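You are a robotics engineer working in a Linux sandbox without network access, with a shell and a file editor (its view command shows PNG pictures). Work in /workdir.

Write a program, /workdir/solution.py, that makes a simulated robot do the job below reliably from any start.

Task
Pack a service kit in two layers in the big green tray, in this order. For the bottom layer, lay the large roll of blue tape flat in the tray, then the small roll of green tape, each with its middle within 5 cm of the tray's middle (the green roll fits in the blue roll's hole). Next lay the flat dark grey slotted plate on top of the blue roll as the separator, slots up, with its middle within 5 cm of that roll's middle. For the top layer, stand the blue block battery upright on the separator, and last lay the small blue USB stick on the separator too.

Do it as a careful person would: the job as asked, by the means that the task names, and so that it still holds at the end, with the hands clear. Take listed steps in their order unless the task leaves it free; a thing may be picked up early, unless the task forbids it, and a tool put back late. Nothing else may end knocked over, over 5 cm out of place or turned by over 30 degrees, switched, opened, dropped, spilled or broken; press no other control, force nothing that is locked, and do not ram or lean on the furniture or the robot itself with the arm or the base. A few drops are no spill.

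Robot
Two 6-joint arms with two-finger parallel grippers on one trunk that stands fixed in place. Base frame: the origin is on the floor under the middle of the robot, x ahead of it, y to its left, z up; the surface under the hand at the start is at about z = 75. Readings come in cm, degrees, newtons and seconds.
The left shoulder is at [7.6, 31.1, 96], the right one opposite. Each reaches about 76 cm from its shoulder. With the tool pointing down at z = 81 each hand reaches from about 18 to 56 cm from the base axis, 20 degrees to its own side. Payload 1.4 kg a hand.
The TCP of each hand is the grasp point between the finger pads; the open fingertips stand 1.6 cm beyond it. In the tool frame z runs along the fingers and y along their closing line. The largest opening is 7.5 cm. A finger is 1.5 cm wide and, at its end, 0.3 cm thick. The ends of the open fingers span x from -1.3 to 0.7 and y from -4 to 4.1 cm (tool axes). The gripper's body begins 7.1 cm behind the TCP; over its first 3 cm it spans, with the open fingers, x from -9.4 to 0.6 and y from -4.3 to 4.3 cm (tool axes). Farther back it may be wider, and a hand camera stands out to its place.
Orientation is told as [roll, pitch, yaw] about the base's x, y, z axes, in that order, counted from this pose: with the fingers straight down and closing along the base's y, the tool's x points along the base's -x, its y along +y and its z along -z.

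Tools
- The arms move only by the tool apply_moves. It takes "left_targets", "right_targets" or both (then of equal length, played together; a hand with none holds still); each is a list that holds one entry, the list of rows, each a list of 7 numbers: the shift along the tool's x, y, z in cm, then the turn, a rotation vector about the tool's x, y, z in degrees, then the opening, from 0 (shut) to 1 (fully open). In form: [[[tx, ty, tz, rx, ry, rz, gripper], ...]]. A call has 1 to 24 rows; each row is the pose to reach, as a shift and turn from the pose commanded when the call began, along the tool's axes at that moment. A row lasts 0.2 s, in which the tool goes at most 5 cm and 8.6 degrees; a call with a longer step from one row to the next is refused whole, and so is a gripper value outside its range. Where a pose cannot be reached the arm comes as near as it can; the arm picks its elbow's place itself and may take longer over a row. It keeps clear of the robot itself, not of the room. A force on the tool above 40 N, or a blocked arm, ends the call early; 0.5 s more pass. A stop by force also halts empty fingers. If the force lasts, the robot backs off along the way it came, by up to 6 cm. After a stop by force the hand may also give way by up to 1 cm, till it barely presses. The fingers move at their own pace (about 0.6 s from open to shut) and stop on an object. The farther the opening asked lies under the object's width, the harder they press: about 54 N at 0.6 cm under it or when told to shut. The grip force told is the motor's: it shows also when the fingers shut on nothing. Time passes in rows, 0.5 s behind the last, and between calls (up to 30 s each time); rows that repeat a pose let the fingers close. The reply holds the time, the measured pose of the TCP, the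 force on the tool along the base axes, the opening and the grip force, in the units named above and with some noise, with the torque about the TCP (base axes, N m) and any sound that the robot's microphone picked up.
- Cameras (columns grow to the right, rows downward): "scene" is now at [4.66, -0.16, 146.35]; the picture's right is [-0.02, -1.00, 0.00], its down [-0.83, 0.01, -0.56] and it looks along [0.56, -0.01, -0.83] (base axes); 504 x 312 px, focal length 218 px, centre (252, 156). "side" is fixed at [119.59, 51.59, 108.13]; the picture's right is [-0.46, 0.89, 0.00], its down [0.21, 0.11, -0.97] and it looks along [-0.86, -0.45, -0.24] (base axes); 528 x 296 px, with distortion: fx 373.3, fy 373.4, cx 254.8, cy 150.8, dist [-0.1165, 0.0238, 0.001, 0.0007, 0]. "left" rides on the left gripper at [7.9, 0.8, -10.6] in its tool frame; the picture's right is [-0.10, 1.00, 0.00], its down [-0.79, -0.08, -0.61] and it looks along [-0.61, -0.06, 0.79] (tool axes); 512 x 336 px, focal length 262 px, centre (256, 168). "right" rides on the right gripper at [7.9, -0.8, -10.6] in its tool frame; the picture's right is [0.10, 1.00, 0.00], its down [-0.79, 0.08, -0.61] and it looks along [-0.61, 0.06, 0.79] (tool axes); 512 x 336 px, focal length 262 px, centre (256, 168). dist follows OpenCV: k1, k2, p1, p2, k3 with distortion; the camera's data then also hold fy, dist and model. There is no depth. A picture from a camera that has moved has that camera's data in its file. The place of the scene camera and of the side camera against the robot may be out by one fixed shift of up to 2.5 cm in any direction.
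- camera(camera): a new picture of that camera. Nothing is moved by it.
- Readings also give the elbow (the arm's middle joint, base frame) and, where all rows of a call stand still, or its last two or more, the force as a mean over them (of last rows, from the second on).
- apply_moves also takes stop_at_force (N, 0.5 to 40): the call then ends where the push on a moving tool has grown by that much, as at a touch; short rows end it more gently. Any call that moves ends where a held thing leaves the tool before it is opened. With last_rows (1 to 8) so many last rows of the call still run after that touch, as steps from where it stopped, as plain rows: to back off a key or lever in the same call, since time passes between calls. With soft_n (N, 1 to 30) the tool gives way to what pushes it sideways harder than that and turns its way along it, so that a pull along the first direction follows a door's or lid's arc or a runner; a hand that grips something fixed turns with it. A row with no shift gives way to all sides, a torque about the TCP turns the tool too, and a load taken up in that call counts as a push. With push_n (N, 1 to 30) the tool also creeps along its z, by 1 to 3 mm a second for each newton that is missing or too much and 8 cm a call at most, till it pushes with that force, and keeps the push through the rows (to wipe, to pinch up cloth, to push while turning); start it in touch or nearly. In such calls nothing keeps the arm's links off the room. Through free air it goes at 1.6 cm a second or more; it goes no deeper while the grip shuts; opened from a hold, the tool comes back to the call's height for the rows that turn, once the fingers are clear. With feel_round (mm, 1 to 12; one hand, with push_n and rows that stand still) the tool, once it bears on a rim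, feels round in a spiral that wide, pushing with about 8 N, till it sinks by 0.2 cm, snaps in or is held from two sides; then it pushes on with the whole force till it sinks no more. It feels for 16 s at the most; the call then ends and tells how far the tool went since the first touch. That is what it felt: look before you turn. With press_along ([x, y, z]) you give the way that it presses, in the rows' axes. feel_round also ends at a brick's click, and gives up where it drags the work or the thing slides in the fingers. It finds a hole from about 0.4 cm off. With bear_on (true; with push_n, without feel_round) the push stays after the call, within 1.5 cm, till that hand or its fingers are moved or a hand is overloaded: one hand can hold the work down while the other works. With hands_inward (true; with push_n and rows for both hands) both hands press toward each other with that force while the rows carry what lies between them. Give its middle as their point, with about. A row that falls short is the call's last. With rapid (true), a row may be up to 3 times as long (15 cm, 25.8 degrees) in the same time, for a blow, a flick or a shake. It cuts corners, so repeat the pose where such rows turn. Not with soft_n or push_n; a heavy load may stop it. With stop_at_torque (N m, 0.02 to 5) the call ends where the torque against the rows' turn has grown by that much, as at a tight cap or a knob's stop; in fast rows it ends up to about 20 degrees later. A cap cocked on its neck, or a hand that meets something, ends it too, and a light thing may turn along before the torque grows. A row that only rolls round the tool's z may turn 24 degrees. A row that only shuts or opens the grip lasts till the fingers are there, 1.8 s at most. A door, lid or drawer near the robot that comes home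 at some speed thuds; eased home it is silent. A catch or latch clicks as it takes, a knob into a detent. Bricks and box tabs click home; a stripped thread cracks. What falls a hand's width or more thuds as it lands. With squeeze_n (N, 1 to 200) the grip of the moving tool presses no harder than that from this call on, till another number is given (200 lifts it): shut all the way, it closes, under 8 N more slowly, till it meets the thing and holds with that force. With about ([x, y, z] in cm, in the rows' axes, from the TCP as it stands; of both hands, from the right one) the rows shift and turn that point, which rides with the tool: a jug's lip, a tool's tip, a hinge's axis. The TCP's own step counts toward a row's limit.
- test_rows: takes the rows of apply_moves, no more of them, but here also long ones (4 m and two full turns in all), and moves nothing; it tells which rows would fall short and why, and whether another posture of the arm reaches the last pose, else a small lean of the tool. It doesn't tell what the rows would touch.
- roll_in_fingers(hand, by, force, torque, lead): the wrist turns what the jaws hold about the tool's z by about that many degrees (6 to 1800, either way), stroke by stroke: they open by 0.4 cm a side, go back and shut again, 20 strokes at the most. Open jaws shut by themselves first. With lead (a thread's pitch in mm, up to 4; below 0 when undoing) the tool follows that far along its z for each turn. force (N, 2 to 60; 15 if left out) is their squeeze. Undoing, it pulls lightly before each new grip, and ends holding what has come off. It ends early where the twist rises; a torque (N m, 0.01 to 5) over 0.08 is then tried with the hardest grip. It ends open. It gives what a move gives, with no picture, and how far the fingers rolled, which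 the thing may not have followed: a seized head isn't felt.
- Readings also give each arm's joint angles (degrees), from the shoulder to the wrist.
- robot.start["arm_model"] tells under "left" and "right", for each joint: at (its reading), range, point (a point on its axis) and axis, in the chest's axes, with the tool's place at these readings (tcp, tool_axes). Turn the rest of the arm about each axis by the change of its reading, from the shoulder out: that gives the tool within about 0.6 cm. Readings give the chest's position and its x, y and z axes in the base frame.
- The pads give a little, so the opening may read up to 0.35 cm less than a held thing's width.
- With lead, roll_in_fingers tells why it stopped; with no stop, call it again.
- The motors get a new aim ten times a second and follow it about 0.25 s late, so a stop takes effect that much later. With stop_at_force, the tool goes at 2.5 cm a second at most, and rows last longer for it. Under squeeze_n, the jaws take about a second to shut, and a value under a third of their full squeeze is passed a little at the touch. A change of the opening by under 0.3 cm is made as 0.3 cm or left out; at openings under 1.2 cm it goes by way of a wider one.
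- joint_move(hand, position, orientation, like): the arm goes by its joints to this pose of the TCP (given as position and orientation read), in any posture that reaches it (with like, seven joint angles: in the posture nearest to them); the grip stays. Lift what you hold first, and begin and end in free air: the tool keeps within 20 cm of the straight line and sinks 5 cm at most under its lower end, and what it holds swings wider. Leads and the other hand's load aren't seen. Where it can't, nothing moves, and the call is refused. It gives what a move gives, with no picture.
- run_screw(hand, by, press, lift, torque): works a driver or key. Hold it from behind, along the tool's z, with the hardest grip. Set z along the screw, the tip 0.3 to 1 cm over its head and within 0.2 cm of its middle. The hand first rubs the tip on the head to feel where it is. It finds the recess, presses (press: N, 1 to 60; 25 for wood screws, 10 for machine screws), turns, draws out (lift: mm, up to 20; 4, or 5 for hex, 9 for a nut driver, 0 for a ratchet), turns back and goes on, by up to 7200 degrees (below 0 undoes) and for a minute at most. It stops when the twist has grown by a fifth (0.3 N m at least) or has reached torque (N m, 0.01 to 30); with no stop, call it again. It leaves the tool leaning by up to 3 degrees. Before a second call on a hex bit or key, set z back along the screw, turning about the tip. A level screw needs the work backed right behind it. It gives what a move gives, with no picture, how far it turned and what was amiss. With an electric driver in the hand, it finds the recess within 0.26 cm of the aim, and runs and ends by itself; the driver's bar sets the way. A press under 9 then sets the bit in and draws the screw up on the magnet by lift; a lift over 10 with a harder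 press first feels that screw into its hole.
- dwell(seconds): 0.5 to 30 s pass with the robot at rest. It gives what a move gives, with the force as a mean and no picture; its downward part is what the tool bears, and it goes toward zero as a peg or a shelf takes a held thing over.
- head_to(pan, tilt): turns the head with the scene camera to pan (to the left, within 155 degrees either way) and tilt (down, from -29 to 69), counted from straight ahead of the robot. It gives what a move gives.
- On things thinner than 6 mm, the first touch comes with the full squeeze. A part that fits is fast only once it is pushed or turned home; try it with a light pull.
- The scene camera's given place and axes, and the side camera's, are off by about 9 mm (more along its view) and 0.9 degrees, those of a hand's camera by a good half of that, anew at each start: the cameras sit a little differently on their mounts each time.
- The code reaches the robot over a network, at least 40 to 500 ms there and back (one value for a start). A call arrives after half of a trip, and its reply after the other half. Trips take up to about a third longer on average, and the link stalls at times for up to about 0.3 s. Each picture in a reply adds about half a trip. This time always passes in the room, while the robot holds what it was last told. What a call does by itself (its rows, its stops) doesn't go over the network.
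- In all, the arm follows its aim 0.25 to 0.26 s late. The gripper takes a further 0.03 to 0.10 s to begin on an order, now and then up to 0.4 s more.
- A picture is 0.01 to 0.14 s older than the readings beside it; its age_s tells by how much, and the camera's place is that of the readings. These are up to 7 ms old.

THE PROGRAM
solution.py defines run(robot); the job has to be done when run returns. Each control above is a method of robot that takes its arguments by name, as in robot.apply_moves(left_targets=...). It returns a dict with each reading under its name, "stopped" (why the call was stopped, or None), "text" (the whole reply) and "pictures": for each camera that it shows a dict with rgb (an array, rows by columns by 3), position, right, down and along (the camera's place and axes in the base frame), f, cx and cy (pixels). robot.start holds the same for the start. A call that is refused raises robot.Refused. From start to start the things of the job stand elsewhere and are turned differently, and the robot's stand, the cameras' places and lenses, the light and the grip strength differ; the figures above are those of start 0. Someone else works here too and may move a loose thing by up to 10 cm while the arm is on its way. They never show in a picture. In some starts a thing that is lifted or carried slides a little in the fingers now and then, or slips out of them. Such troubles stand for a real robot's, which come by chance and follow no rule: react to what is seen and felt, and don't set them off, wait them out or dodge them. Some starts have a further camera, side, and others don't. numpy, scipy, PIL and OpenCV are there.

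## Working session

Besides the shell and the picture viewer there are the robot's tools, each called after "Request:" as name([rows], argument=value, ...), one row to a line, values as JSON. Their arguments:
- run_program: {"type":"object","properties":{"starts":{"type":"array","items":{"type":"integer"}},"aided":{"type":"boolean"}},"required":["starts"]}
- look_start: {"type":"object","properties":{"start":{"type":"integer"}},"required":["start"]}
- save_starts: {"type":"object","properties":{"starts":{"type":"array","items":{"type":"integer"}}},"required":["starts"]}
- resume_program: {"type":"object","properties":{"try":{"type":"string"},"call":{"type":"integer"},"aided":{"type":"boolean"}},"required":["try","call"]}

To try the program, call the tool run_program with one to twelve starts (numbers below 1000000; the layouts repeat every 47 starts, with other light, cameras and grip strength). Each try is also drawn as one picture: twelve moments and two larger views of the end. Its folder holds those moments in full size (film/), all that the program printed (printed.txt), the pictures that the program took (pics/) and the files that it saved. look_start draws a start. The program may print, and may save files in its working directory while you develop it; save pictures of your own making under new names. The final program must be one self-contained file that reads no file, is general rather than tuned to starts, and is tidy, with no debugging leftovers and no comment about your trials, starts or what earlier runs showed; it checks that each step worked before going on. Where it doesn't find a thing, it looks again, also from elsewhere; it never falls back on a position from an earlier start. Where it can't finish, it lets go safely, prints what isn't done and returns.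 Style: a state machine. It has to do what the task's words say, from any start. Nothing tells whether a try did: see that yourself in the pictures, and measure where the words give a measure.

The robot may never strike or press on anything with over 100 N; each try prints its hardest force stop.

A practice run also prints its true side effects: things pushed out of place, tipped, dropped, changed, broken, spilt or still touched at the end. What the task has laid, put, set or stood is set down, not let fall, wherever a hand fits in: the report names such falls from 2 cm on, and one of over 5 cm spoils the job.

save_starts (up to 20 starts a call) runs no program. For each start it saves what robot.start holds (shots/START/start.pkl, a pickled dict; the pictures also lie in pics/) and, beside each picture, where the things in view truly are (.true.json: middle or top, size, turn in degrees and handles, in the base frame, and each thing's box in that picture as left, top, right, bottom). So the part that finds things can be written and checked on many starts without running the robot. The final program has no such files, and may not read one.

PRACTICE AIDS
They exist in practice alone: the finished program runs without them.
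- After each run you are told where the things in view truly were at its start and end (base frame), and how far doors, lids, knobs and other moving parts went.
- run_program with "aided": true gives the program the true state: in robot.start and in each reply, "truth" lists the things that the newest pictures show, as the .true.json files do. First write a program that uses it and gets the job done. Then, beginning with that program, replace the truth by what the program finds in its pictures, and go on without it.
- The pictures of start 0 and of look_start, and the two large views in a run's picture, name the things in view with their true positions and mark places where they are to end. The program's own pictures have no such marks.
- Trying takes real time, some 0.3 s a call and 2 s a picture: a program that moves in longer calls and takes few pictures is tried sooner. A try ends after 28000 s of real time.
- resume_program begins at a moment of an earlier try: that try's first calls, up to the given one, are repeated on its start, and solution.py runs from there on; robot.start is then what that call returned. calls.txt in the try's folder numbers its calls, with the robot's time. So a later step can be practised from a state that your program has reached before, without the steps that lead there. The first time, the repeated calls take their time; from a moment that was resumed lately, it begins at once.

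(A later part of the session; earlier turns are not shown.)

```bash
cd /workdir && cat src/c_shapes.py
```

```text
# -------------------------------------------------------------------------------------- shapes

FULL_OPENING, FINGERTIP = 7.5, 1.48
# One finger in the tool frame, y counted outwards from its pad.
FINGER_FRONT = np.array([[0.7, 0.2, 1.35], [0.7, 0.72, -1.4], [0.7, 2.37, -5.3], [0.6, 2.6, -6.6]])
FINGER_BACK = np.array([[0.55, 0.0, 1.48], [-0.68, 0.0, 1.48], [-4.42, 0.1, -3.3], [-8.0, 0.1, -6.6]])
FINGER_APEX, FINGER_WEDGE = np.array([0.7, 0.0, 3.25]), 38.0
GRIPPER_BODY = np.vstack([box_frame([5, 4.5, 1.5], (8, 7, 2)) - 8.6 * Z]
                         + [3.6 * circle(6) - behind * Z for behind in np.arange(11.5, 18, 1.5)]) - FINGER_OFFSET * X
LEANS = np.r_[-35:40:5, 40:66:2.5]


def finger_points(outline, opening, sign):
    return (outline + np.asarray(opening)[..., None, None] * Y / 2) * [1, sign, 1]


def pinch(point, heading, lean, depth):
    """Tool poses whose wedge-shaped fingers are centred on a point and end some depth below it."""
    angle = np.radians(lean)
    to_apex = depth + 1.77 * np.cos(angle) + np.minimum(1.38 * np.sin(angle), 0)
    ahead = to_apex * np.tan(np.radians(np.clip([lean, lean - FINGER_WEDGE], -55, 55))).mean(0)
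    return shift(*point) @ turn(Z, heading) @ shift(ahead, 0, -to_apex) @ hand_pose(0, lean) @ shift(*-FINGER_APEX)


@dataclass
class Grips:
    """Ways to grip a thing; indexing gives one of them."""
    approach: np.ndarray  # the tool in the thing's frame before the fingers close
    hold: np.ndarray  # and once they have squared the thing up
    width: np.ndarray
    opening: np.ndarray
    depth: np.ndarray
    cost: np.ndarray

    def __getitem__(self, index):
        return Grips(*(values[index] if np.ndim(values) else values for values in vars(self).values()))


class Fingers:
    """The outline of the open fingers, by which a hand camera's place on its mount is measured."""
    step = 1.5

    def __init__(self, opening):
        self.opening = opening

    def edges(self, eye, fine):
        parts = []
        for sign in (-1, 1):
            front, back = (finger_points(line, self.opening, sign) for line in (FINGER_FRONT, FINGER_BACK))
            for k, spacing in enumerate((0.15, 0.4)):
                parts.append(straight_edge(front[k], front[k + 1], sign * Y, BRIGHT, spacing=spacing))
                parts.append(straight_edge(back[k], back[k + 1], Z - X, BRIGHT, spacing=spacing))
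        return np.vstack(parts)


def ramp(values, zero, one):
    return np.clip((values - zero) / (one - zero), 0, 1)


def hues(rgb):
    """Logarithms of red and of blue against green."""
    red, green, blue = np.moveaxis(np.log(rgb + 8), -1, 0)
    return red - green, blue - green


class Shape:
    """A thing's form, about its middle.

    A shape has: half (half its size), probes (points that show its colour), hull (points of its
    outline), solid (points over which a fingertip can press), evidence(rgb) (how well each pixel
    has its colour), edges(eye, fine) and grips(pose).
    """
    yaws = np.zeros(1)  # the turns and the step at which it is searched for
    step = 0.5
    attitudes = np.eye(4)[None]  # the ways it can rest, the right one first
    stopovers = attitudes  # the ways it may be set down to be gripped anew
    large = True  # whether the head's camera can measure it, and other things can lie on it
    thin = False  # whether the fingertips have to feel their way down beside it
    standard = LENIENT  # what a fit needs to be believed

    def resting(self, attitude, yaw):
        """Its pose on a level surface through the origin."""
        return shift(z=abs(attitude[2, :3]) @ self.half) @ turn(Z, yaw) @ attitude

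    def distance(self, points):
        return outside(abs(points) - self.half)

    def top(self, points):
        """Height of the surface that it offers under each point."""
        return np.where(self.distance(points * [1, 1, 0]) < 0, self.half[2], -np.inf)

    def looks_right(self, view, pose):
        """Whether what shows inside its outline may be the thing itself."""
        return True

    def likenesses(self, pose):
        """The poses in which it has the same outline."""
        return pose @ turn(Z, np.array([0, 180]))

    def right_way_round(self, view, pose):
        return pose


class Tray(Shape):
    half = np.array([20.35, 15.35, 3.5])
    wall, floor = 0.7, -3.1
    yaws, step = np.arange(0.0, 180, 6), 2.0
    probes = np.clip(1.5 * circle(30), -1, 1) * [16, 11, 0] + Z * floor
    hull = box_points(half)

    def distance(self, points):
        beyond = (abs(points[..., :2]) - self.half[:2]).max(-1)
        return outside(np.stack([np.maximum(beyond, -beyond - self.wall), abs(points[..., 2]) - self.half[2]], -1))

    def top(self, points):
        return np.where((abs(points[..., :2]) < self.half[:2] - self.wall).all(-1), self.floor, -np.inf)

    def walls_between(self, first, second):
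        """Points of each wall that has two points on its different sides."""
        walls = [(sign * out, out @ self.half - self.wall / 2) for out, sign in product((X, Y), (-1, 1))]
        return [box_points(self.half - abs(out) * far, (12, 12, 4)) + out * far
                for out, far in walls if (first @ out > far) != (second @ out > far)]

    def evidence(self, rgb):
        green = rgb[..., 1] - rgb[..., 0]
        return ramp(green / np.median(np.append(green[green > 30], 30)), 0.85, 1.4)

    def edges(self, eye, fine):
        parts = []
        for (out, along), sign in product(((X, Y), (Y, X)), (-1, 1)):
            middle, reach = (sign * out + Z) * self.half, along * (self.half - 1.5)
            parts.append(straight_edge(middle - reach, middle + reach, -sign * out, GREENISH, spacing=1.2))
            if sign * out @ (middle - eye) > 4:
                middle = middle - sign * out * self.wall - 0.1 * Z
                parts.append(straight_edge(middle - reach, middle + reach, sign * out, BRIGHT, spacing=1.2))
        return np.vstack(parts)


def blue_evidence(rgb):
    return ramp(hues(rgb)[1], 0.08, 0.28)


def is_green(rgb):
    return (hues(rgb)[0] < -0.2) & (blue_evidence(rgb) < 0.5)


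def white_balance(picture):
    """Gains for red, green and blue that undo a camera's warm or cold cast, judged by the green bench."""
    rgb = np.float32(picture["rgb"])
    red, blue = hues(rgb[is_green(rgb)])
    warmth = np.clip(np.median(np.append(red - blue + 0.32, 0)), -0.2, 0.2)
    return np.exp([-warmth / 2, 0, warmth / 2])


def lime_evidence(rgb):
    red, blue = hues(rgb)
    return ramp(red - blue, -0.27, -0.12) * ramp(red, -0.15, -0.3) * ramp(blue, -0.15, -0.3)


class Roll(Shape):
    """A roll of tape on a pale core. Of one that is sunk in another only the top shows."""
    core = 0.3

    def __init__(self, radius, hole, height, colour, evidence, sunk=False):
        self.radius, self.hole, self.colour, self.evidence, self.sunk = radius, hole, colour, evidence, sunk
        self.half = np.array([radius, radius, height / 2])
        self.wall, self.midwall = radius - hole, (radius + hole) / 2
        self.probes = self.solid = circle(16) * (self.midwall + self.core / 2) + Z * self.half
        self.hull = np.vstack([circle(16) * radius + sign * Z * self.half for sign in (-1, 1)])

    def distance(self, points):
        across = abs(length(points[..., :2]) - self.midwall) - self.wall / 2
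        return outside(np.stack([across, abs(points[..., 2]) - self.half[2]], -1))

    def likenesses(self, pose):
        return pose @ turn(Z, np.arange(360))

    def edges(self, eye, fine):
        out = circle(48)
        along, top = np.cross(Z, out), Z * self.half
        side_shows = (out @ eye > self.radius) & (not self.sunk)
        outline = out * (self.radius - 0.03) + np.where(side_shows[:, None], -top, top)
        return np.vstack([edge(out * (self.hole + self.core / 2) + top, along, out, RED, self.core),
                          edge(outline, along, -out, self.colour)])

    def grips(self, pose):
        """By the wall, with one finger in the hole."""
        heading, sign, lean = grid(np.arange(0, 360, 15), (-1, 1), LEANS)
        depth = 2 * self.half[2] - 0.7
        tools = turn(Z, heading) @ pinch((0, sign * self.midwall, self.half[2]), 0, lean, depth)
        return Grips(tools, tools, self.wall, self.wall + min(self.hole - 0.1, 2.6), depth, abs(lean - 15) / 20)


class Plate(Shape):
    """The separator: a thin base with pairs of ribs along its x, each pair with a slot between."""
    half = np.array([6.03, 11.28, 0.5])
    base, rib_half, slot = -0.25, 0.65, 0.27
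    ribs = 3.5 * (np.arange(6) - 2.5)
    yaws, step = np.arange(0.0, 180, 7.5), 1.2
    probes = solid = box_points([5, 10, 0], (4, 7, 1))
    hull = box_points(half, (4, 7, 2))
    thin = True

    def evidence(self, rgb):
        red, blue = hues(rgb)
        return ramp(abs(red), 0.3, 0.18) * ramp(abs(blue), 0.25, 0.16) * ramp(rgb[..., 1], 185, 150)

    def blocks(self, eye, points):
        """Whether the lines of sight through some points meet the plate."""
        heights = np.linspace(-self.half[2], self.half[2], 13)[:, None]
        x, y, z = np.moveaxis(eye + (points - eye) * ((heights - eye[2]) / (points[:, 2] - eye[2]))[..., None], -1, 0)
        in_rib = abs(y[..., None] - self.ribs).min(-1) < self.rib_half
        return ((abs(x) < self.half[0]) & (abs(y) < self.half[1]) & (in_rib | (z <= self.base))).any(0)

    def edges(self, eye, fine):
        wide, long, top = self.half
        outline, inner = [], []
        for sign in (-1, 1):
            side, end = X * sign * wide, Y * sign * long
            for level in (Z * (0.05 - top), Z * self.base):
                outline.append(straight_edge(end + level - side, end + level + side, sign * Y, GREENISH))
                outline.append(straight_edge(side + level - end, side + level + end, sign * X, GREENISH, spacing=0.45))
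            for rib in self.ribs:
                first, last = (side + [0, rib + way * self.rib_half, top] for way in (-1, 1))
                outline.append(straight_edge(first, last, sign * X, GREENISH, spacing=0.45))
                facing = np.sign(eye[1] - rib)
                corner = last if facing > 0 else first
                outline.append(straight_edge(corner, corner - Z * 0.6, sign * X, GREENISH))
        for rib in self.ribs if fine else ():
            facing = np.sign(eye[1] - rib) * (abs(eye[1] - rib) > 0.5 * eye[2])
            middle = np.array([0, rib + facing * self.rib_half, top])
            look = (-facing * Y, BRIGHT) if facing else (Y, -BRIGHT, self.slot)
            inner.append(straight_edge(middle - wide * X, middle + wide * X, *look))
        outline = np.vstack(outline)
        return np.vstack([outline[~self.blocks(eye, outline[:, :3] + 0.12 * outline[:, 6:9])]] + inner)

    def grips(self, pose):
        """Across the two middle pairs of ribs."""
        heading, lean = grid((0, 180), LEANS)
        tools = pinch((0, 0, self.half[2]), heading, lean, 0.7)
        return Grips(tools, tools, 4.8, 6.7, 0.7, abs(lean) / 10)


class Block(Shape):
    """A blue body with rounded edges and with metal parts at one end."""
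    yaws, step = np.arange(0.0, 180, 20), 0.4
    large = False
    standard = STRICT

    def __init__(self):
        self.middle = self.body - self.half
        self.evidence = blue_evidence
        self.probes = box_points(self.body - 0.35, (3, 3, 3)) + self.middle
        self.hull = box_points(self.body) + self.middle
        self.solid = self.middle[None]

    def likenesses(self, pose):
        return pose @ shift(*self.middle) @ turn([0 * Z, Z, X, Y], 180) @ shift(*-self.middle)

    def edges(self, eye, fine):
        parts = []
        for k, first, second in product(range(3), (-1, 1), (-1, 1)):
            along, one, other = np.roll(np.eye(3), k, 0) * [[1], [first], [second]]
            inner = self.body - self.rounding
            middle = self.middle + (one + other) * inner
            if (one @ (eye - middle) > 0) != (other @ (eye - middle) > 0):
                out = unit(np.cross(along, eye - middle))
                out *= np.sign(out @ (one + other))
                middle = middle + self.rounding * out
                parts.append(straight_edge(middle - along * inner, middle + along * inner, -out, BLUISH, spacing=0.25))
        return np.vstack(parts)

    def grips(self, pose):
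        """Across two upright faces, if need be off the middle or askew, so that closing turns it square."""
        rest = SQUARE_TURNS[(SQUARE_TURNS[:, 2, :3] @ pose[2, :3]).argmax()]
        half = abs(rest[:3, :3]) @ self.half
        heading, skew, lean, play, off = grid((0, 90, 180, 270), np.arange(-48, 49, 12), LEANS, (1.3, 2.6), (-1, 0, 1))
        across, along = (np.where(heading % 180, half[k], half[1 - k]) for k in (0, 1))
        opening = 2 * (across * np.cos(np.radians(skew)) + along * np.sin(np.radians(abs(skew)))) + play
        depth = 2 * half[2] if self.thin else min(2 * half[2] - 0.4, 2.8)
        ahead = turn(Z, heading)[:, :3, 0]
        points = Z * half + ahead * (off + ahead @ rest[:3, :3] @ self.middle)[:, None]
        approach, hold = (inverse(rest) @ pinch(points.T, way, lean, depth) for way in (heading + skew, heading))
        limit = 0.7 * np.degrees(np.arctan2(along, across)) + 2
        cost = abs(lean - 15) / 20 + 2.5 * (skew / limit) ** 2 + (play < 2) + 0.4 * across + 0.7 * abs(off)
        grips = Grips(approach, hold, 2 * across, np.minimum(opening, FULL_OPENING), depth, cost)
        return grips[(abs(skew) < limit) & (abs(off) < along - 0.7)]


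class Battery(Block):
    half, body, rounding = np.array([1.3, 0.85, 2.4]), np.array([1.3, 0.85, 2.28]), 0.18
    attitudes = stopovers = np.array([np.eye(4), turn(Y, -90) @ turn(Z, 90), turn(Y, -90)])

    def right_way_round(self, view, pose):
        """The end that faces the camera is plain unless it has the terminals, which also glint from the side."""
        poses = self.likenesses(pose)[::2]
        end = box_points([0.9, 0.4, 0], (7, 3, 1)) + self.middle + Z * self.body
        facing = unit((inverse(poses) @ view.camera)[:, :3, 3] - end.mean(0))[:, 2]
        if facing.max() > 0.3:
            blue = view.colours(apply(poses, end))[facing.argmax()] @ BLUISH
            return poses[facing.argmax() if blue.std() > 0.22 * blue.mean() else facing.argmin()]
        glint = np.percentile(view.colours(apply(poses, end + 0.25 * Z)) @ RED, 85, axis=1)
        return poses[(glint * [1.15, 1]).argmax()]


class Stick(Block):
    half, body, rounding = np.array([2.9, 0.88, 0.45]), np.array([2.2, 0.88, 0.45]), 0.35
    attitudes, stopovers = turn(X, np.array([0, 90])), turn(X, np.array([0, 25, -25]))
    thin = True

    def looks_right(self, view, pose):
        """Its blue leans to violet, not to cyan."""
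        return np.median(sum(hues(view.colours(apply(pose[None], self.probes))))) > -0.06

    def right_way_round(self, view, pose):
        """The plug is at the end where the picture is paler. Either flat side counts as its top."""
        poses = self.likenesses(pose)[2:] if tilt(pose) > 120 else self.likenesses(pose)[:2]
        plug = box_points([0.5, 0.45, 0], (5, 5, 1)) + [2.25, 0, 0.22]
        colours = view.colours(apply(poses, plug))
        return poses[(2 * colours.min(2) - colours.max(2)).sum(1).argmax()]


SQUARE_TURNS = turn(Rotation.create_group("O").as_rotvec(degrees=True), 1.0)
TRAY, PLATE, BATTERY, STICK = Tray(), Plate(), Battery(), Stick()
BLUE_ROLL = Roll(5.6, 3.8, 2.5, BLUISH, blue_evidence)
GREEN_ROLL = Roll(3.1, 1.7, 1.9, YELLOWISH, lime_evidence)
SUNK_GREEN_ROLL = Roll(3.1, 1.7, 1.9, GREENISH, lime_evidence, sunk=True)
```

```bash
cd /workdir && cat src/d_search.py
```

```text
# ---------------------------------------------------------------------------- things on the bench

# How far a guess may be off: the turn about x, y and z, and the shift along them.
RESTING, TUMBLED = np.array([0, 0, 20, 3, 3, 0]), np.array([15, 15, 20, 3, 3, 2])
GRIPPED, SLID = np.array([1.2, 1.2, 3, 0.4, 0.4, 0.2]), np.array([8, 8, 8, 0.7, 0.7, 0.5])
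WORK_AREA = shift(50, 0, BENCH), 62
ROBOT_BEAM = np.array([3.0, 0.0, 86.0]), np.array([10.0, 40.0, 3.0])


def pick_pixels(image, pixels):
    """Values of an image at some pixels; beyond the picture those of its border."""
    column, row = np.moveaxis(np.clip(np.round(pixels), 0, np.array(image.shape[::-1]) - 1).astype(int), -1, 0)
    return image[row, column]


class ColourMatch:
    """Tells how much more of a shape's colour lies inside its outline than around it."""

    def __init__(self, view, shape):
        self.view, self.shape = view, shape
        evidence = np.where(view.clear, shape.evidence(view.rgb), 0.3)
        self.evidence = np.pad(evidence[1:-1, 1:-1], 1, constant_values=0.3)

    def scores(self, poses):
        view, shape = self.view, self.shape
        scores = np.zeros(len(poses))
        likely = pick_pixels(self.evidence, view.project(apply(poses, shape.probes[1::4]))).mean(1) > 0.32
        poses, rays = poses[likely], circle(24)[:, :2]
        hull = view.project(apply(poses, shape.hull))
        middle = hull.mean(1, keepdims=True)
        extent = ((hull - middle) @ rays.T).max(1)
        margin = 1 + shape.step * view.focal / view.depth(poses[:, None, :3, 3])
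        around = np.hstack([middle + (extent + times * margin)[..., None] * rays for times in (1, 2)])
        inside = view.project(apply(poses, shape.probes))
        scores[likely] = pick_pixels(self.evidence, inside).mean(1) - pick_pixels(self.evidence, around).mean(1)
        return scores

    def best(self, stacks, count, spacing, by_turn):
        """The best of some stacks of poses, leaving out those that are much like a better one."""
        poses = np.concatenate([stack[self.scores(stack) > 0.15] for stack in stacks])
        poses, guesses = poses[np.argsort(-self.scores(poses))], []
        while len(poses) and len(guesses) < count:
            guesses.append(poses[0])
            turned = abs((poses[0, :3, :3] * poses[:, :3, :3]).sum(1)).min(1) < 0.9
            poses = poses[(apart(poses, poses[0]) > spacing) | (turned & by_turn)]
        return guesses


def best_fit(view, shape, trials, standard, calibrate):
    """The most convincing fit, or None. A trial is a guess, its spread and a handicap."""
    colour, best, best_merit = ColourMatch(view, shape), None, standard.merit
    for guess, spread, handicap in trials:
        result = fit(view, shape, guess, spread, calibrate)
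        surprise = result.errors @ inverse(view.doubt) @ result.errors
        apparent = view.camera @ inverse(result.camera) @ result.pose
        merit = result.support + colour.scores(apparent[None])[0] / 2 - surprise / 100 - handicap
        sound = result.support > standard.support and result.seen > standard.seen
        possible = apply(result.pose, shape.hull)[:, 2].min() > BENCH - 0.7 and shape.looks_right(view, apparent)
        if merit > best_merit and sound and possible:
            best, best_merit = result, merit
    return best


@dataclass(eq=False)
class Thing:
    name: str
    shape: Shape
    base: "Thing" = None  # the thing by which its place is set
    pose: np.ndarray = None  # None while it isn't known
    handled: bool = False  # once it was gripped it may lie any way up
    set_down: bool = False  # whether it was set down with care where it is now
    packed: bool = False
    attempts: int = 0
    tried: list = field(default_factory=list)  # the tool poses with which it was to be gripped

    def __eq__(self, other):
        """A copy with another pose still is the same thing."""
        return isinstance(other, Thing) and self.name == other.name

    def corners(self, margin=0.0):
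        return apply(self.pose, box_points(self.shape.half + margin))


class Bench:
    """The things of the job, where they are and where they belong."""

    def __init__(self):
        self.tray = Thing("green tray", TRAY)
        self.blue = Thing("blue roll", BLUE_ROLL, self.tray)
        self.green = Thing("green roll", GREEN_ROLL, self.blue)
        self.plate = Thing("slotted plate", PLATE, self.blue)
        self.battery = Thing("battery", BATTERY, self.plate)
        self.stick = Thing("USB stick", STICK, self.plate)
        self.kit = [self.blue, self.green, self.plate, self.battery, self.stick]
        self.overview = self.strange = None

    def known(self, *but):
        return [thing for thing in [self.tray] + self.kit if thing.pose is not None and thing not in but]

    @property
    def safe_height(self):
        tops = [thing.corners()[:, 2].max() for thing in self.known()]
        return max(tops + [BENCH + 2 * TRAY.half[2]]) + 2.5

    def distance(self, points, *but):
        """How far points are from the known things and the robot's stand."""
        distances = [thing.shape.distance(apply(inverse(thing.pose), points)) for thing in self.known(*but)]
        return np.min(distances + [outside(abs(points - ROBOT_BEAM[0]) - ROBOT_BEAM[1])], 0)

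    def under(self, thing):
        """The things that lie lower than one."""
        bottom = thing.corners()[:, 2].min()
        return [other for other in self.known(thing) if other.corners()[:, 2].max() < bottom + 0.8]

    def floor(self, thing, spots):
        """The height on which a thing would rest at some spots."""
        points = spots[:, None] + 0.7 * thing.shape.half[:2].min() * circle(8)
        tops = [other.pose[2, 3] + other.shape.top(apply(inverse(other.pose), points)).max(1)
                for other in takewhile(lambda lower: lower != thing, [self.tray] + self.kit)
                if other.shape.large and (other.packed or other is self.tray)]
        return np.max(tops + [np.full(len(spots), BENCH)], 0)

    def below(self, thing, pose):
        """A pose levelled and moved straight down to where the thing would rest."""
        pose = levelled(pose)
        return shift(z=self.floor(thing, pose[None, :3, 3])[0] - apply(pose, thing.shape.hull)[:, 2].min()) @ pose

    def hidden(self, thing, poses, eyes):
        """The share of a thing that other things hide, for some poses of it or some points of view."""
        corners = apply(poses, thing.shape.hull[::len(thing.shape.hull) // 8]) + 0.2 * Z
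        sight = corners + np.arange(0.5, 12, 0.5)[:, None, None, None] * unit(eyes[..., None, :] - corners)
        return (self.distance(sight, thing) < 0).any(0).mean(1)

    def in_sight(self, view, thing, poses):
        """Whether a thing would be plain to see at each of some poses."""
        pixels = view.project(apply(poses, box_points(thing.shape.half + 2 * (X + Y))))
        framed = pick_pixels(np.pad(view.clear, 1), pixels + 1).all(1)
        return framed & (self.hidden(thing, poses, view.camera[:3, 3]) == 0)

    def note_clutter(self, view):
        """Remember where the head's view shows something other than the bench and known things."""
        self.overview = view.copy()
        self.overview.clear &= cv2.dilate(np.uint8(~is_green(view.rgb)), np.ones((3, 3), np.uint8))
        for thing in self.known():
            self.overview.hide(thing.corners())

    def in_clutter(self, points):
        """Whether points may lie in some other thing that stands on the bench."""
        view, feet = self.overview, points * [1, 1, 0] + BENCH * Z
        inside = [pick_pixels(view.clear, view.project(part)) > 0 for part in (points - 0.5 * Z, feet)]
        return np.all(inside, 0) & (points[..., 2] < BENCH + 6)

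    def lattice(self, thing, spot, radius, step):
        """Points around a pose and not far from an arm on which a thing may rest."""
        steps = np.arange(-radius, radius, step)
        spots = spot[:3, 3] * [1, 1, 0] + grid(steps, steps, [BENCH]).T
        spots = spots[(spots[:, 0] > 15) & (np.min([length(spots - base) for base in ARM_BASE.values()], 0) < 78)]
        spots[:, 2] = self.floor(thing, spots)
        return spots

    def guesses(self, view, thing, spot, radius, count, spacing=3, by_turn=True):
        """Likely resting poses of a thing around a pose, by its colour."""
        shape = thing.shape
        spots = self.lattice(thing, spot, radius, max(shape.step, radius / 100))
        turns = [shape.resting(attitude, yaw)
                 for attitude in shape.attitudes[:None if thing.handled else 1] for yaw in shape.yaws]
        moves = shift(*spots.T) - np.eye(4)
        return ColourMatch(view, shape).best((moves + way for way in turns), count, spacing, by_turn)

    def spots(self, view, thing):
        """Where to look for a thing: where it was, where its colour shows, where it would be hidden, anywhere."""
        likely = [] if thing.pose is None else [thing.pose]
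        last_seen = (likely + [self.tray.pose])[0]
        likely += self.guesses(self.mask(view, thing), thing, *WORK_AREA, count=5, spacing=7, by_turn=False)
        points = self.lattice(thing, *WORK_AREA, step=4)
        on_bench = pick_pixels(is_green(view.rgb), view.project(points))
        rest = shift(*points[np.where(points[:, 2] > BENCH, thing.handled, on_bench)].T) @ shift(z=thing.shape.half[2])
        return np.array(likely + list(rest[np.argsort(apart(rest, last_seen) + 30 * self.in_sight(view, thing, rest))]))

    def search(self, view, thing, spot, radius, standard, count=6):
        """The pose of a thing at or around some pose, or None. The view learns from it."""
        sunk = thing == self.green and self.blue.packed and apart(spot, self.blue.pose) < 3
        shape, masked = SUNK_GREEN_ROLL if sunk else thing.shape, self.mask(view, thing)
        guesses = self.guesses(masked, thing, spot, radius, count) + [self.below(thing, spot)]
        trials = [(guess, RESTING, 0.08 * (upright_axis(guess) @ upright_axis(spot) == 0)) for guess in guesses]
        if thing.handled:
            trials += [(guess, TUMBLED, handicap + 0.12) for guess, _, handicap in trials + [(spot, None, 0)]]
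        found = best_fit(masked, shape, trials, standard, calibrate=True)
        if not found:
            return None
        view.learn(found)
        poses = shape.likenesses(found.pose)
        return poses[(poses[:, :3, :3] * spot[:3, :3]).sum((1, 2)).argmax()]

    def locate(self, view, thing, spot, radius, count=6):
        """Look for a thing at and around a pose. Where it is found, its pose is taken over."""
        pose = self.search(view, thing, spot, radius, thing.shape.standard, count)
        if pose is not None:
            thing.pose = thing.shape.right_way_round(view, pose)
        return pose is not None

    def confirm(self, view, thing):
        """Measure a thing again by as much of it as is in view. Tells whether it has stayed put."""
        before = thing.pose
        self.hide_walls(view, before)
        pose = self.search(view, thing, before, 2.5, LENIENT)
        if pose is None:
            return fit(view, thing.shape, before, np.zeros(6), calibrate=False).seen < LENIENT.seen + 0.1
        thing.pose = thing.shape.right_way_round(view, pose) if thing.handled else pose
        change = difference(before, thing.pose)
        return length(change[:3]) < 15 and length(change[3:]) < 1.8

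    def hide_walls(self, view, pose):
        """Take those walls of the tray out of a view that stand between the camera and a pose."""
        for wall in TRAY.walls_between(*apply(inverse(self.tray.pose), [view.camera[:3, 3], pose[:3, 3]])):
            view.hide(apply(self.tray.pose, wall), 4)

    def mask(self, view, thing):
        """The view without what shows of packed things that this one might be mistaken for."""
        view = view.copy()
        for other in self.known(thing):
            if other.packed and not other.shape.large:
                view.hide(other.corners(0.3))
        if self.plate.packed and not thing.shape.large:
            view.clear[view.covered(apply(self.blue.pose, BLUE_ROLL.hull)) & ~view.covered(self.plate.corners())] = 0
        return view

    def places(self, thing):
        """Poses in which a thing may be packed, and the cost of each."""
        base, rise = thing.base.pose, thing.base.shape.half[2] + thing.shape.half[2]
        spins = turn(Z, np.arange(0, 360, 15))
        if thing == self.blue:
            towards = (ARM_BASE["right"] - base[:3, 3]) * [1, 1, 0]
            nearer = shift(*unit(towards) * np.clip(length(towards) - 50, 0, 2.5))
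            return nearer @ base @ shift(z=TRAY.floor + BLUE_ROLL.half[2]) @ spins, 0.0
        if thing == self.green:
            return base @ shift(z=GREEN_ROLL.half[2] - BLUE_ROLL.half[2]) @ spins, 0.0
        if thing == self.plate:
            poses = base @ shift(z=rise) @ turn(Z, np.arange(0, 360, 7.5))
            room = TRAY.distance(apply(inverse(self.tray.pose) @ poses, PLATE.hull)).min(1)
            askew = wrap(bearing(poses[:, :3, 0]) - bearing(base[:3, 3] - ARM_BASE["right"]), 180)
            return poses, np.where(room > 1.2, np.maximum(2.5 - room, 0) ** 2 + abs(askew) / 20, np.inf)
        if thing == self.battery:
            x, y, yaw = grid((-3, -1.5, 0, 1.5, 3), PLATE.ribs[2:4], np.arange(0, 360, 30))
            poses = base @ shift(x, y, rise) @ turn(Z, yaw)
            farther = length(poses[:, :3, 3] - ARM_BASE["right"]) - length(base[:3, 3] - ARM_BASE["right"])
            costs = 1 - 0.3 * farther + abs(wrap(yaw, 90)) / 100
        else:
            x, y, yaw = grid((-2.5, 0, 2.5), 1.75 * np.arange(-3, 4), np.arange(0, 360, 22.5))
            poses = base @ shift(x, y, rise) @ turn(Z, yaw) @ shift(*-STICK.middle)
            crossing, on_rib = abs(wrap(yaw, 180)), y % 3.5 > 1
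            room = BATTERY.distance(apply(inverse(self.battery.pose) @ poses, box_points(STICK.half, (6, 2, 1))))
            steady = np.where(on_rib, crossing == 0, crossing > 40) & (room.min(1) > 0.8)
            poses, costs = poses[steady], 0.8 * ramp(crossing[steady], 70, 0)
        return poses, costs + 2 * np.maximum(apart(poses, self.blue.pose) - 3.5, 0)

    def blocked(self, thing, points, margin):
        """Whether something else is near any point, for each of some sets of points."""
        return ((self.distance(points, thing) < margin) | self.in_clutter(points)).any(-1)

    def spare_places(self, arm, thing, attitude):
        """Poses on free parts of the bench where a thing is easy to grip anew, and the cost of each."""
        way, far, yaw = grid(np.arange(-40, 41, 10), (28, 34, 40, 46), np.arange(0, 360, 30))
        spots = shift(*arm.base[:2], BENCH) @ turn(Z, way) @ shift(x=far)
        around = apply(spots, box_points((X + Y) * (thing.shape.half.max() + 2), (7, 7, 1)) + Z)
        free = ~self.blocked(thing, around, 1) & (self.floor(thing, spots[:, :3, 3]) == BENCH)
        costs = abs(wrap(yaw, 180)) / 45 + abs(wrap(yaw)) / 90 + abs(far - 38) / 20 + abs(way) / 100
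        return (spots @ thing.shape.resting(attitude, yaw))[free], costs[free]

    def in_place(self, thing):
        """Whether a thing lies as the job asks, with some room for error."""
        if not thing.set_down or tilt(thing.pose) > 8:
            return False
        x, y, z = (inverse(thing.base.pose) @ thing.pose)[:3, 3]
        if thing in (self.blue, self.green):
            low = thing.pose[2, 3] - thing.shape.half[2] < BENCH + 1
            return low and apart(thing.pose, self.tray.pose) < 4.5 and (thing == self.blue or np.hypot(x, y) < 1.3)
        on_top = abs(z - thing.shape.half[2] - thing.base.shape.half[2]) < 0.9
        if thing == self.plate:
            return on_top and np.hypot(x, y) < 3.5
        return on_top and abs(x) < 5 and abs(y) < 8
```

```bash
cd /workdir && cat src/a_geometry.py src/b_vision.py
```

```text
"""Pack a service kit in two layers in the green tray.

Every thing is found roughly by its colour and then measured by fitting its edges in a hand
camera's picture. A planner picks the grip and the way by the arm's reach and by what stands
around. A state machine takes each thing through find, inspect, grasp, carry, set down and verify.
Lengths are in cm and angles in degrees; a pose is a 4 x 4 matrix.
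"""
from copy import copy
from dataclasses import dataclass, field, replace
from enum import Enum, auto
from itertools import product, takewhile

import cv2
import numpy as np
from scipy.linalg import block_diag
from scipy.spatial.transform import Rotation

# ------------------------------------------------------------------------------------ geometry

X, Y, Z = np.eye(3)
BENCH = 75.0
DOWN = np.diag([-1.0, 1.0, -1.0, 1.0])


def turn(axis, degrees):
    """Pose (or stack of poses) that turns about an axis through the origin."""
    vector = np.radians(degrees)[..., None] * np.asarray(axis, float)
    result = np.tile(np.eye(4), vector.shape[:-1] + (1, 1))
    result[..., :3, :3] = Rotation.from_rotvec(vector).as_matrix()
    return result


def shift(x=0.0, y=0.0, z=0.0):
    """Pose (or stack of poses) that only shifts."""
    vector = np.stack(np.broadcast_arrays(x, y, z), -1)
    result = np.tile(np.eye(4), vector.shape[:-1] + (1, 1))
    result[..., :3, 3] = vector
    return result


def inverse(pose):
    return np.linalg.inv(pose)


def apply(pose, points):
    """Points (n x 3) carried by a pose or by each of a stack of poses."""
    return np.asarray(points, float) @ np.swapaxes(pose[..., :3, :3], -1, -2) + pose[..., None, :3, 3]


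def nudge(change, pivot):
    """Pose that turns by change[:3] (a rotation vector) about a pivot, then shifts by change[3:]."""
    return shift(*(pivot + change[3:])) @ turn(change[:3], 1.0) @ shift(*-pivot)


def difference(start, end):
    """Rotation vector and shift, in the outer frame's axes, that lead from one pose to another."""
    rotation = Rotation.from_matrix(end[:3, :3] @ start[:3, :3].T).as_rotvec(degrees=True)
    return np.r_[rotation, end[:3, 3] - start[:3, 3]]


def length(vectors):
    return np.linalg.norm(vectors, axis=-1)


def unit(vectors):
    return vectors / np.maximum(length(vectors), 1e-9)[..., None]


def bearing(vectors):
    return np.degrees(np.arctan2(vectors[..., 1], vectors[..., 0]))


def wrap(degrees, period=360.0):
    return (degrees + period / 2) % period - period / 2


def tilt(pose):
    """Angle between the pose's z and the vertical."""
    return np.degrees(np.arccos(np.clip(pose[..., 2, 2], -1, 1)))


def upright_axis(pose):
    """The one of a pose's own axes, with its sign, that points up the most."""
    axis = np.eye(3)[abs(pose[2, :3]).argmax()]
    return axis * np.sign(axis @ pose[2, :3])


def levelled(pose):
    """A pose turned so that its most upright axis is vertical."""
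    rotation, _ = Rotation.align_vectors([Z], [pose[:3, :3] @ upright_axis(pose)])
    return nudge(np.r_[rotation.as_rotvec(degrees=True), 0, 0, 0], pose[:3, 3]) @ pose


def apart(first, second):
    """Level distance between two poses."""
    return length(first[..., :2, 3] - second[..., :2, 3])


def grid(*ranges):
    """All combinations of some ranges, as one array for each range."""
    return np.array(np.meshgrid(*ranges, indexing="ij"), float).reshape(len(ranges), -1)


def box_points(half, counts=(2, 2, 2)):
    return grid(*(np.linspace(-size, size, count) for size, count in zip(half, counts))).T


def box_frame(half, counts):
    """Points along the edges of a box."""
    points = box_points(half, counts)
    return points[np.isclose(abs(points), half).sum(1) > 1]


def circle(count):
    return turn(Z, np.arange(count) * 360 / count)[:, :3, 0]


def outside(excess):
    """Signed distance from a box, given how far points lie beyond its faces along each axis."""
    return length(np.maximum(excess, 0)) + np.minimum(excess.max(-1), 0)


def hand_pose(heading, lean):
    """Tool orientation with a level closing line whose fingers lean from down towards a heading."""
    return turn(Z, heading) @ turn(-Y, lean) @ DOWN


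# ---------------------------------------------------------------------------------- kinematics

MIRROR = {"left": -1.0, "right": 1.0}
ARM_BASE = {"left": np.array([6.0, 30.0, 96.0]), "right": np.array([6.0, -30.0, 96.0])}
JOINT_RANGE = np.array([[-100, 75], [-88, 118], [2, 160], [-88, 88], [2, 178], [-118, 118]])
SHOULDER_OFFSET, UPPER_ARM, FOREARM, ELBOW_OFFSET = 2.0, 26.4, 25.22, 13.76
WRIST_LINK, HAND_LINK, FINGER_OFFSET = 7.39, 16.64, 4.4


def joints_for(side, tools):
    """Joint angles for tool poses, and the reach that is left over (below 0: out of reach)."""
    mirror = MIRROR[side]
    x, y, z, place = (tools[..., :3, k] for k in range(4))
    wrist = place - HAND_LINK * z - FINGER_OFFSET * x - ARM_BASE[side]
    outward = unit(wrist * [1, 1, 0])
    pitch = np.arctan2((z * outward).sum(-1), z[..., 2]) % (2 * np.pi)
    far = (wrist * outward).sum(-1) - SHOULDER_OFFSET - WRIST_LINK * np.sin(pitch)
    high = wrist[..., 2] - WRIST_LINK * np.cos(pitch)
    cosine = (far ** 2 + high ** 2 - UPPER_ARM ** 2 - FOREARM ** 2) / (2 * UPPER_ARM * FOREARM)
    bend = np.arccos(np.clip(cosine, -1, 1))
    shoulder = np.arctan2(far, high) - np.arctan2(FOREARM * np.sin(bend), UPPER_ARM + FOREARM * np.cos(bend))
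    elbow = bend + np.radians(ELBOW_OFFSET)
    hinge = np.sin(pitch)[..., None] * Z - np.cos(pitch)[..., None] * outward
    sideways = np.arcsin(np.clip((z * np.cross(Z, outward)).sum(-1), -1, 1))
    roll = np.arctan2((hinge * y).sum(-1), -(hinge * x).sum(-1))
    angles = [mirror * np.radians(bearing(wrist)), shoulder, elbow, pitch - shoulder - elbow,
              np.pi / 2 - mirror * sideways, mirror * roll]
    return np.degrees(np.stack(angles, -1)), UPPER_ARM + FOREARM - np.hypot(far, high)


def tool_at(side, joints):
    """Tool poses for joint angles."""
    mirror = MIRROR[side]
    base, shoulder, elbow, pitch, sideways, roll = np.moveaxis(joints, -1, 0)
    return (shift(*ARM_BASE[side]) @ turn(Z, mirror * base) @ shift(x=SHOULDER_OFFSET)
            @ turn(Y, shoulder) @ shift(z=UPPER_ARM) @ turn(Y, elbow - ELBOW_OFFSET) @ shift(z=FOREARM)
            @ turn(Y, pitch + ELBOW_OFFSET) @ shift(z=WRIST_LINK) @ turn(X, mirror * (sideways - 90))
            @ turn(Z, mirror * roll) @ shift(FINGER_OFFSET, 0, HAND_LINK))


def jacobian(side, tool):
    """Turn and shift of the tool for one degree of each joint."""
    joints = joints_for(side, tool)[0]
    start = tool_at(side, joints)
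    return 10 * np.array([difference(start, moved) for moved in tool_at(side, joints + 0.1 * np.eye(6))]).T


# -------------------------------------------------------------------------------- edge fitting

BRIGHT = np.array([0.3, 0.5, 0.2])
RED = np.array([1.0, 0.0, 0.0])
BLUISH = np.array([0.0, -1.0, 1.0])
YELLOWISH = np.array([0.5, 0.5, -1.0])
GREENISH = np.array([-0.7, 1.0, 0.0])
REACHES = np.array([28, 20, 14, 10, 7, 5, 3, 3, 2])  # how many pixels away an edge is sought, round by round


class Calibration:
    """What is known of the errors in a camera's told pose: their values and covariance."""

    def __init__(self, spread, drift=0.0):
        self.errors = np.zeros(len(spread))
        self.doubt = np.diag(np.square(spread))
        self.drift = np.eye(len(spread)) * np.square(drift)


class View:
    """A picture with its camera's pose. The effect maps calibration errors to a nudge of it."""

    def __init__(self, picture, camera, calibration, effect=np.eye(6), pivot=None):
        self.rgb = np.array(picture["rgb"], np.float32)
        self.focal = picture["f"]
        self.centre = np.array([picture["cx"], picture["cy"]]) - 0.5
        self.clear = np.ones(self.rgb.shape[:2], np.uint8)
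        self.camera, self.calibration, self.effect = camera, calibration, effect
        self.pivot = camera[:3, 3] if pivot is None else pivot
        self.doubt = calibration.doubt + calibration.drift

    def copy(self):
        view = copy(self)
        view.clear = self.clear.copy()
        return view

    def depth(self, points):
        return (points - self.camera[:3, 3]) @ self.camera[:3, 2]

    def project(self, points):
        local = (points - self.camera[:3, 3]) @ self.camera[:3, :3]
        pixels = local[..., :2] / np.maximum(local[..., 2:], 1e-3) * self.focal + self.centre
        return np.clip(pixels, -2e4, 2e4)

    def colours(self, points):
        """The picture's colours at a stack of sets of points."""
        return sample(self.rgb, self.project(points))

    def covered(self, points, border=2):
        """The pixels that the hull of some points covers."""
        mask, pixels = np.zeros_like(self.clear), self.project(points[self.depth(points) > 0.5])
        if len(pixels):
            hull = cv2.convexHull(pixels.round().astype(np.int32))
            cv2.polylines(cv2.fillConvexPoly(mask, hull, 1), [hull], True, 1, 2 * border)
        return mask > 0

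    def hide(self, points, border=2):
        self.clear[self.covered(points, border)] = 0

    def learn(self, result):
        """Take over what a trusted fit tells about the camera."""
        self.camera = result.camera
        self.calibration.errors += result.errors
        self.calibration.doubt = self.doubt = result.doubt


def sample(image, pixels, way=cv2.INTER_LINEAR):
    return cv2.remap(image, np.float32(pixels), None, way)


def edge(points, along, across, colour, width=0.0):
    """Edge samples. Without a width the colour steps up towards across; with one it is a stripe."""
    columns = [np.broadcast_to(part, points.shape) for part in (points, along, across, colour)]
    return np.hstack(columns + [np.full((len(points), 1), width)])


def straight_edge(start, end, across, colour, width=0.0, spacing=0.8):
    start, end = np.asarray(start, float), np.asarray(end, float)
    count = max(2, int(length(end - start) / spacing + 0.3))
    points = start + (end - start) * ((np.arange(count) + 0.5) / count)[:, None]
    return edge(points, unit(end - start), across, colour, width)


def match_edges(view, edges, pose, reach):
    """Search across each edge sample for its place in the picture.

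    Gives for the samples in view: their places, how their pixel offsets grow with a shift of the
    place, the offsets found and whether anything was found.
    """
    points = apply(pose, edges[:, :3])
    pixels = view.project(points)
    along = unit(view.project(points + 0.01 * edges[:, 3:6] @ pose[:3, :3].T) - pixels)
    normal = along[:, ::-1] * [1, -1]
    slope = np.stack([((view.project(points + 0.01 * axis) - pixels) * normal).sum(1) for axis in (X, Y, Z)], 1) * 100
    scale = (slope * (edges[:, 6:9] @ pose[:3, :3].T)).sum(1)
    normal, slope = normal * np.sign(scale)[:, None], slope * np.sign(scale)[:, None]
    ends = pixels[:, None] + np.array([-2.0, 0.0, 2.0])[:, None] * normal[:, None]
    seen = sample(view.clear, ends, cv2.INTER_NEAREST).all(1) & (view.depth(points) > 2)

    half = np.clip(np.round(abs(scale) * edges[:, 12]), 1, 12).astype(int)[:, None]
    stripe = edges[:, 12:13] > 0
    flank, span = 3, int(2 * reach) + 1
    steps = (np.arange(-span - 16, span + 16) + 0.5) / 2
    lines = pixels[:, None] + steps[:, None] * normal[:, None]
    colours = sum(sample(view.rgb, lines + k * along[:, None]) for k in (-1.2, 0, 1.2)) / 3
    total = np.pad((colours * edges[:, None, 9:12]).sum(2).cumsum(1), ((0, 0), (1, 0)))
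    middle = np.tile(np.arange(16, 2 * span + 17), (len(edges), 1))

    def mean(first, last):
        sums = np.take_along_axis(total, middle + last, 1) - np.take_along_axis(total, middle + first, 1)
        return sums / (last - first)

    before, inside, after = mean(-half - flank, -half), mean(-half, half), mean(half, half + flank)
    response = np.where(stripe, inside - (before + after) / 2, mean(0, flank) - mean(-flank, 0))
    response /= colours.mean((1, 2))[:, None] + 10
    open_line = cv2.erode(sample(view.clear, lines, cv2.INTER_NEAREST), np.ones((1, 7), np.uint8))
    usable = (~stripe | (inside > np.maximum(before, after))) & (np.take_along_axis(open_line, middle, 1) > 0)
    left, peak, right = response[:, :-2], response[:, 1:-1], response[:, 2:]
    offsets = np.arange(1 - span, span) / 2
    merit = peak * ((peak >= left) & (peak > right) & usable[:, 1:-1]) * np.exp(-0.7 * (offsets / reach) ** 2)
    best = np.arange(len(edges)), merit.argmax(1)
    curve = np.maximum(2 * peak[best] - left[best] - right[best], 1e-9)
    offset = offsets[best[1]] + np.clip((right[best] - left[best]) / curve, -1, 1) / 4
    return points[seen], slope[seen], offset[seen], (merit[best] > 0.03)[seen]


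@dataclass
class Fit:
    """A shape's pose as a picture shows it, and what follows from it for the camera."""
    pose: np.ndarray
    support: float  # share of the edges in view that lie where they should
    seen: float  # share of the edges that are in view
    camera: np.ndarray
    errors: np.ndarray
    doubt: np.ndarray


@dataclass(frozen=True)
class Standard:
    """The least that a fit has to show. Its merit counts the colours as well as the edges."""
    support: float
    seen: float
    merit: float


STRICT = Standard(support=0.75, seen=0.75, merit=1.1)
LENIENT = Standard(support=0.65, seen=0.3, merit=0.65)
IN_HAND = Standard(support=0.65, seen=0.15, merit=0.6)


def fit(view, shape, guess, spread, calibrate=True):
    """Fit a shape, and with calibrate also the camera, to the edges in the picture.

    The spread holds the expected errors of the guess: turn and shift along the outer frame's axes.
    """
    count = len(view.doubt)
    prior = block_diag(inverse(view.doubt), np.diag(np.maximum(spread, 1e-3) ** -2.0))
    trial, pose, change = copy(view), guess, np.zeros(count + 6)
    widest = max(10, 1.2 * shape.step * view.focal / view.depth(guess[:3, 3]))
    for reach in REACHES[REACHES <= widest]:
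        edges = shape.edges((inverse(pose) @ trial.camera)[:3, 3], reach <= 3)
        points, slope, offset, found = match_edges(trial, edges, pose, reach)
        by_camera, by_shape = (np.c_[np.radians(np.cross(points - pivot, slope)), slope]
                               for pivot in (view.pivot, pose[:3, 3]))
        rows = np.c_[-by_camera @ view.effect * calibrate, by_shape]
        step = np.zeros(len(change))
        for tolerance in np.geomspace(reach, max(0.7, reach / 5), 5):
            weighted = rows.T * found * 0.7 / (1 + ((offset - rows @ step) / tolerance) ** 2)
            doubt = inverse(weighted @ rows + prior)
            step = doubt @ (weighted @ offset - prior @ change)
        change += step
        trial.camera = nudge(view.effect @ change[:count], view.pivot) @ view.camera
        pose = nudge(change[count:], guess[:3, 3]) @ guess
    support = (found & (abs(offset) < 1 + 0.05 * length(slope))).sum() / max(len(points), 8)
    return Fit(pose, support, len(points) / len(edges), trial.camera, change[:count], doubt[:count, :count])
```

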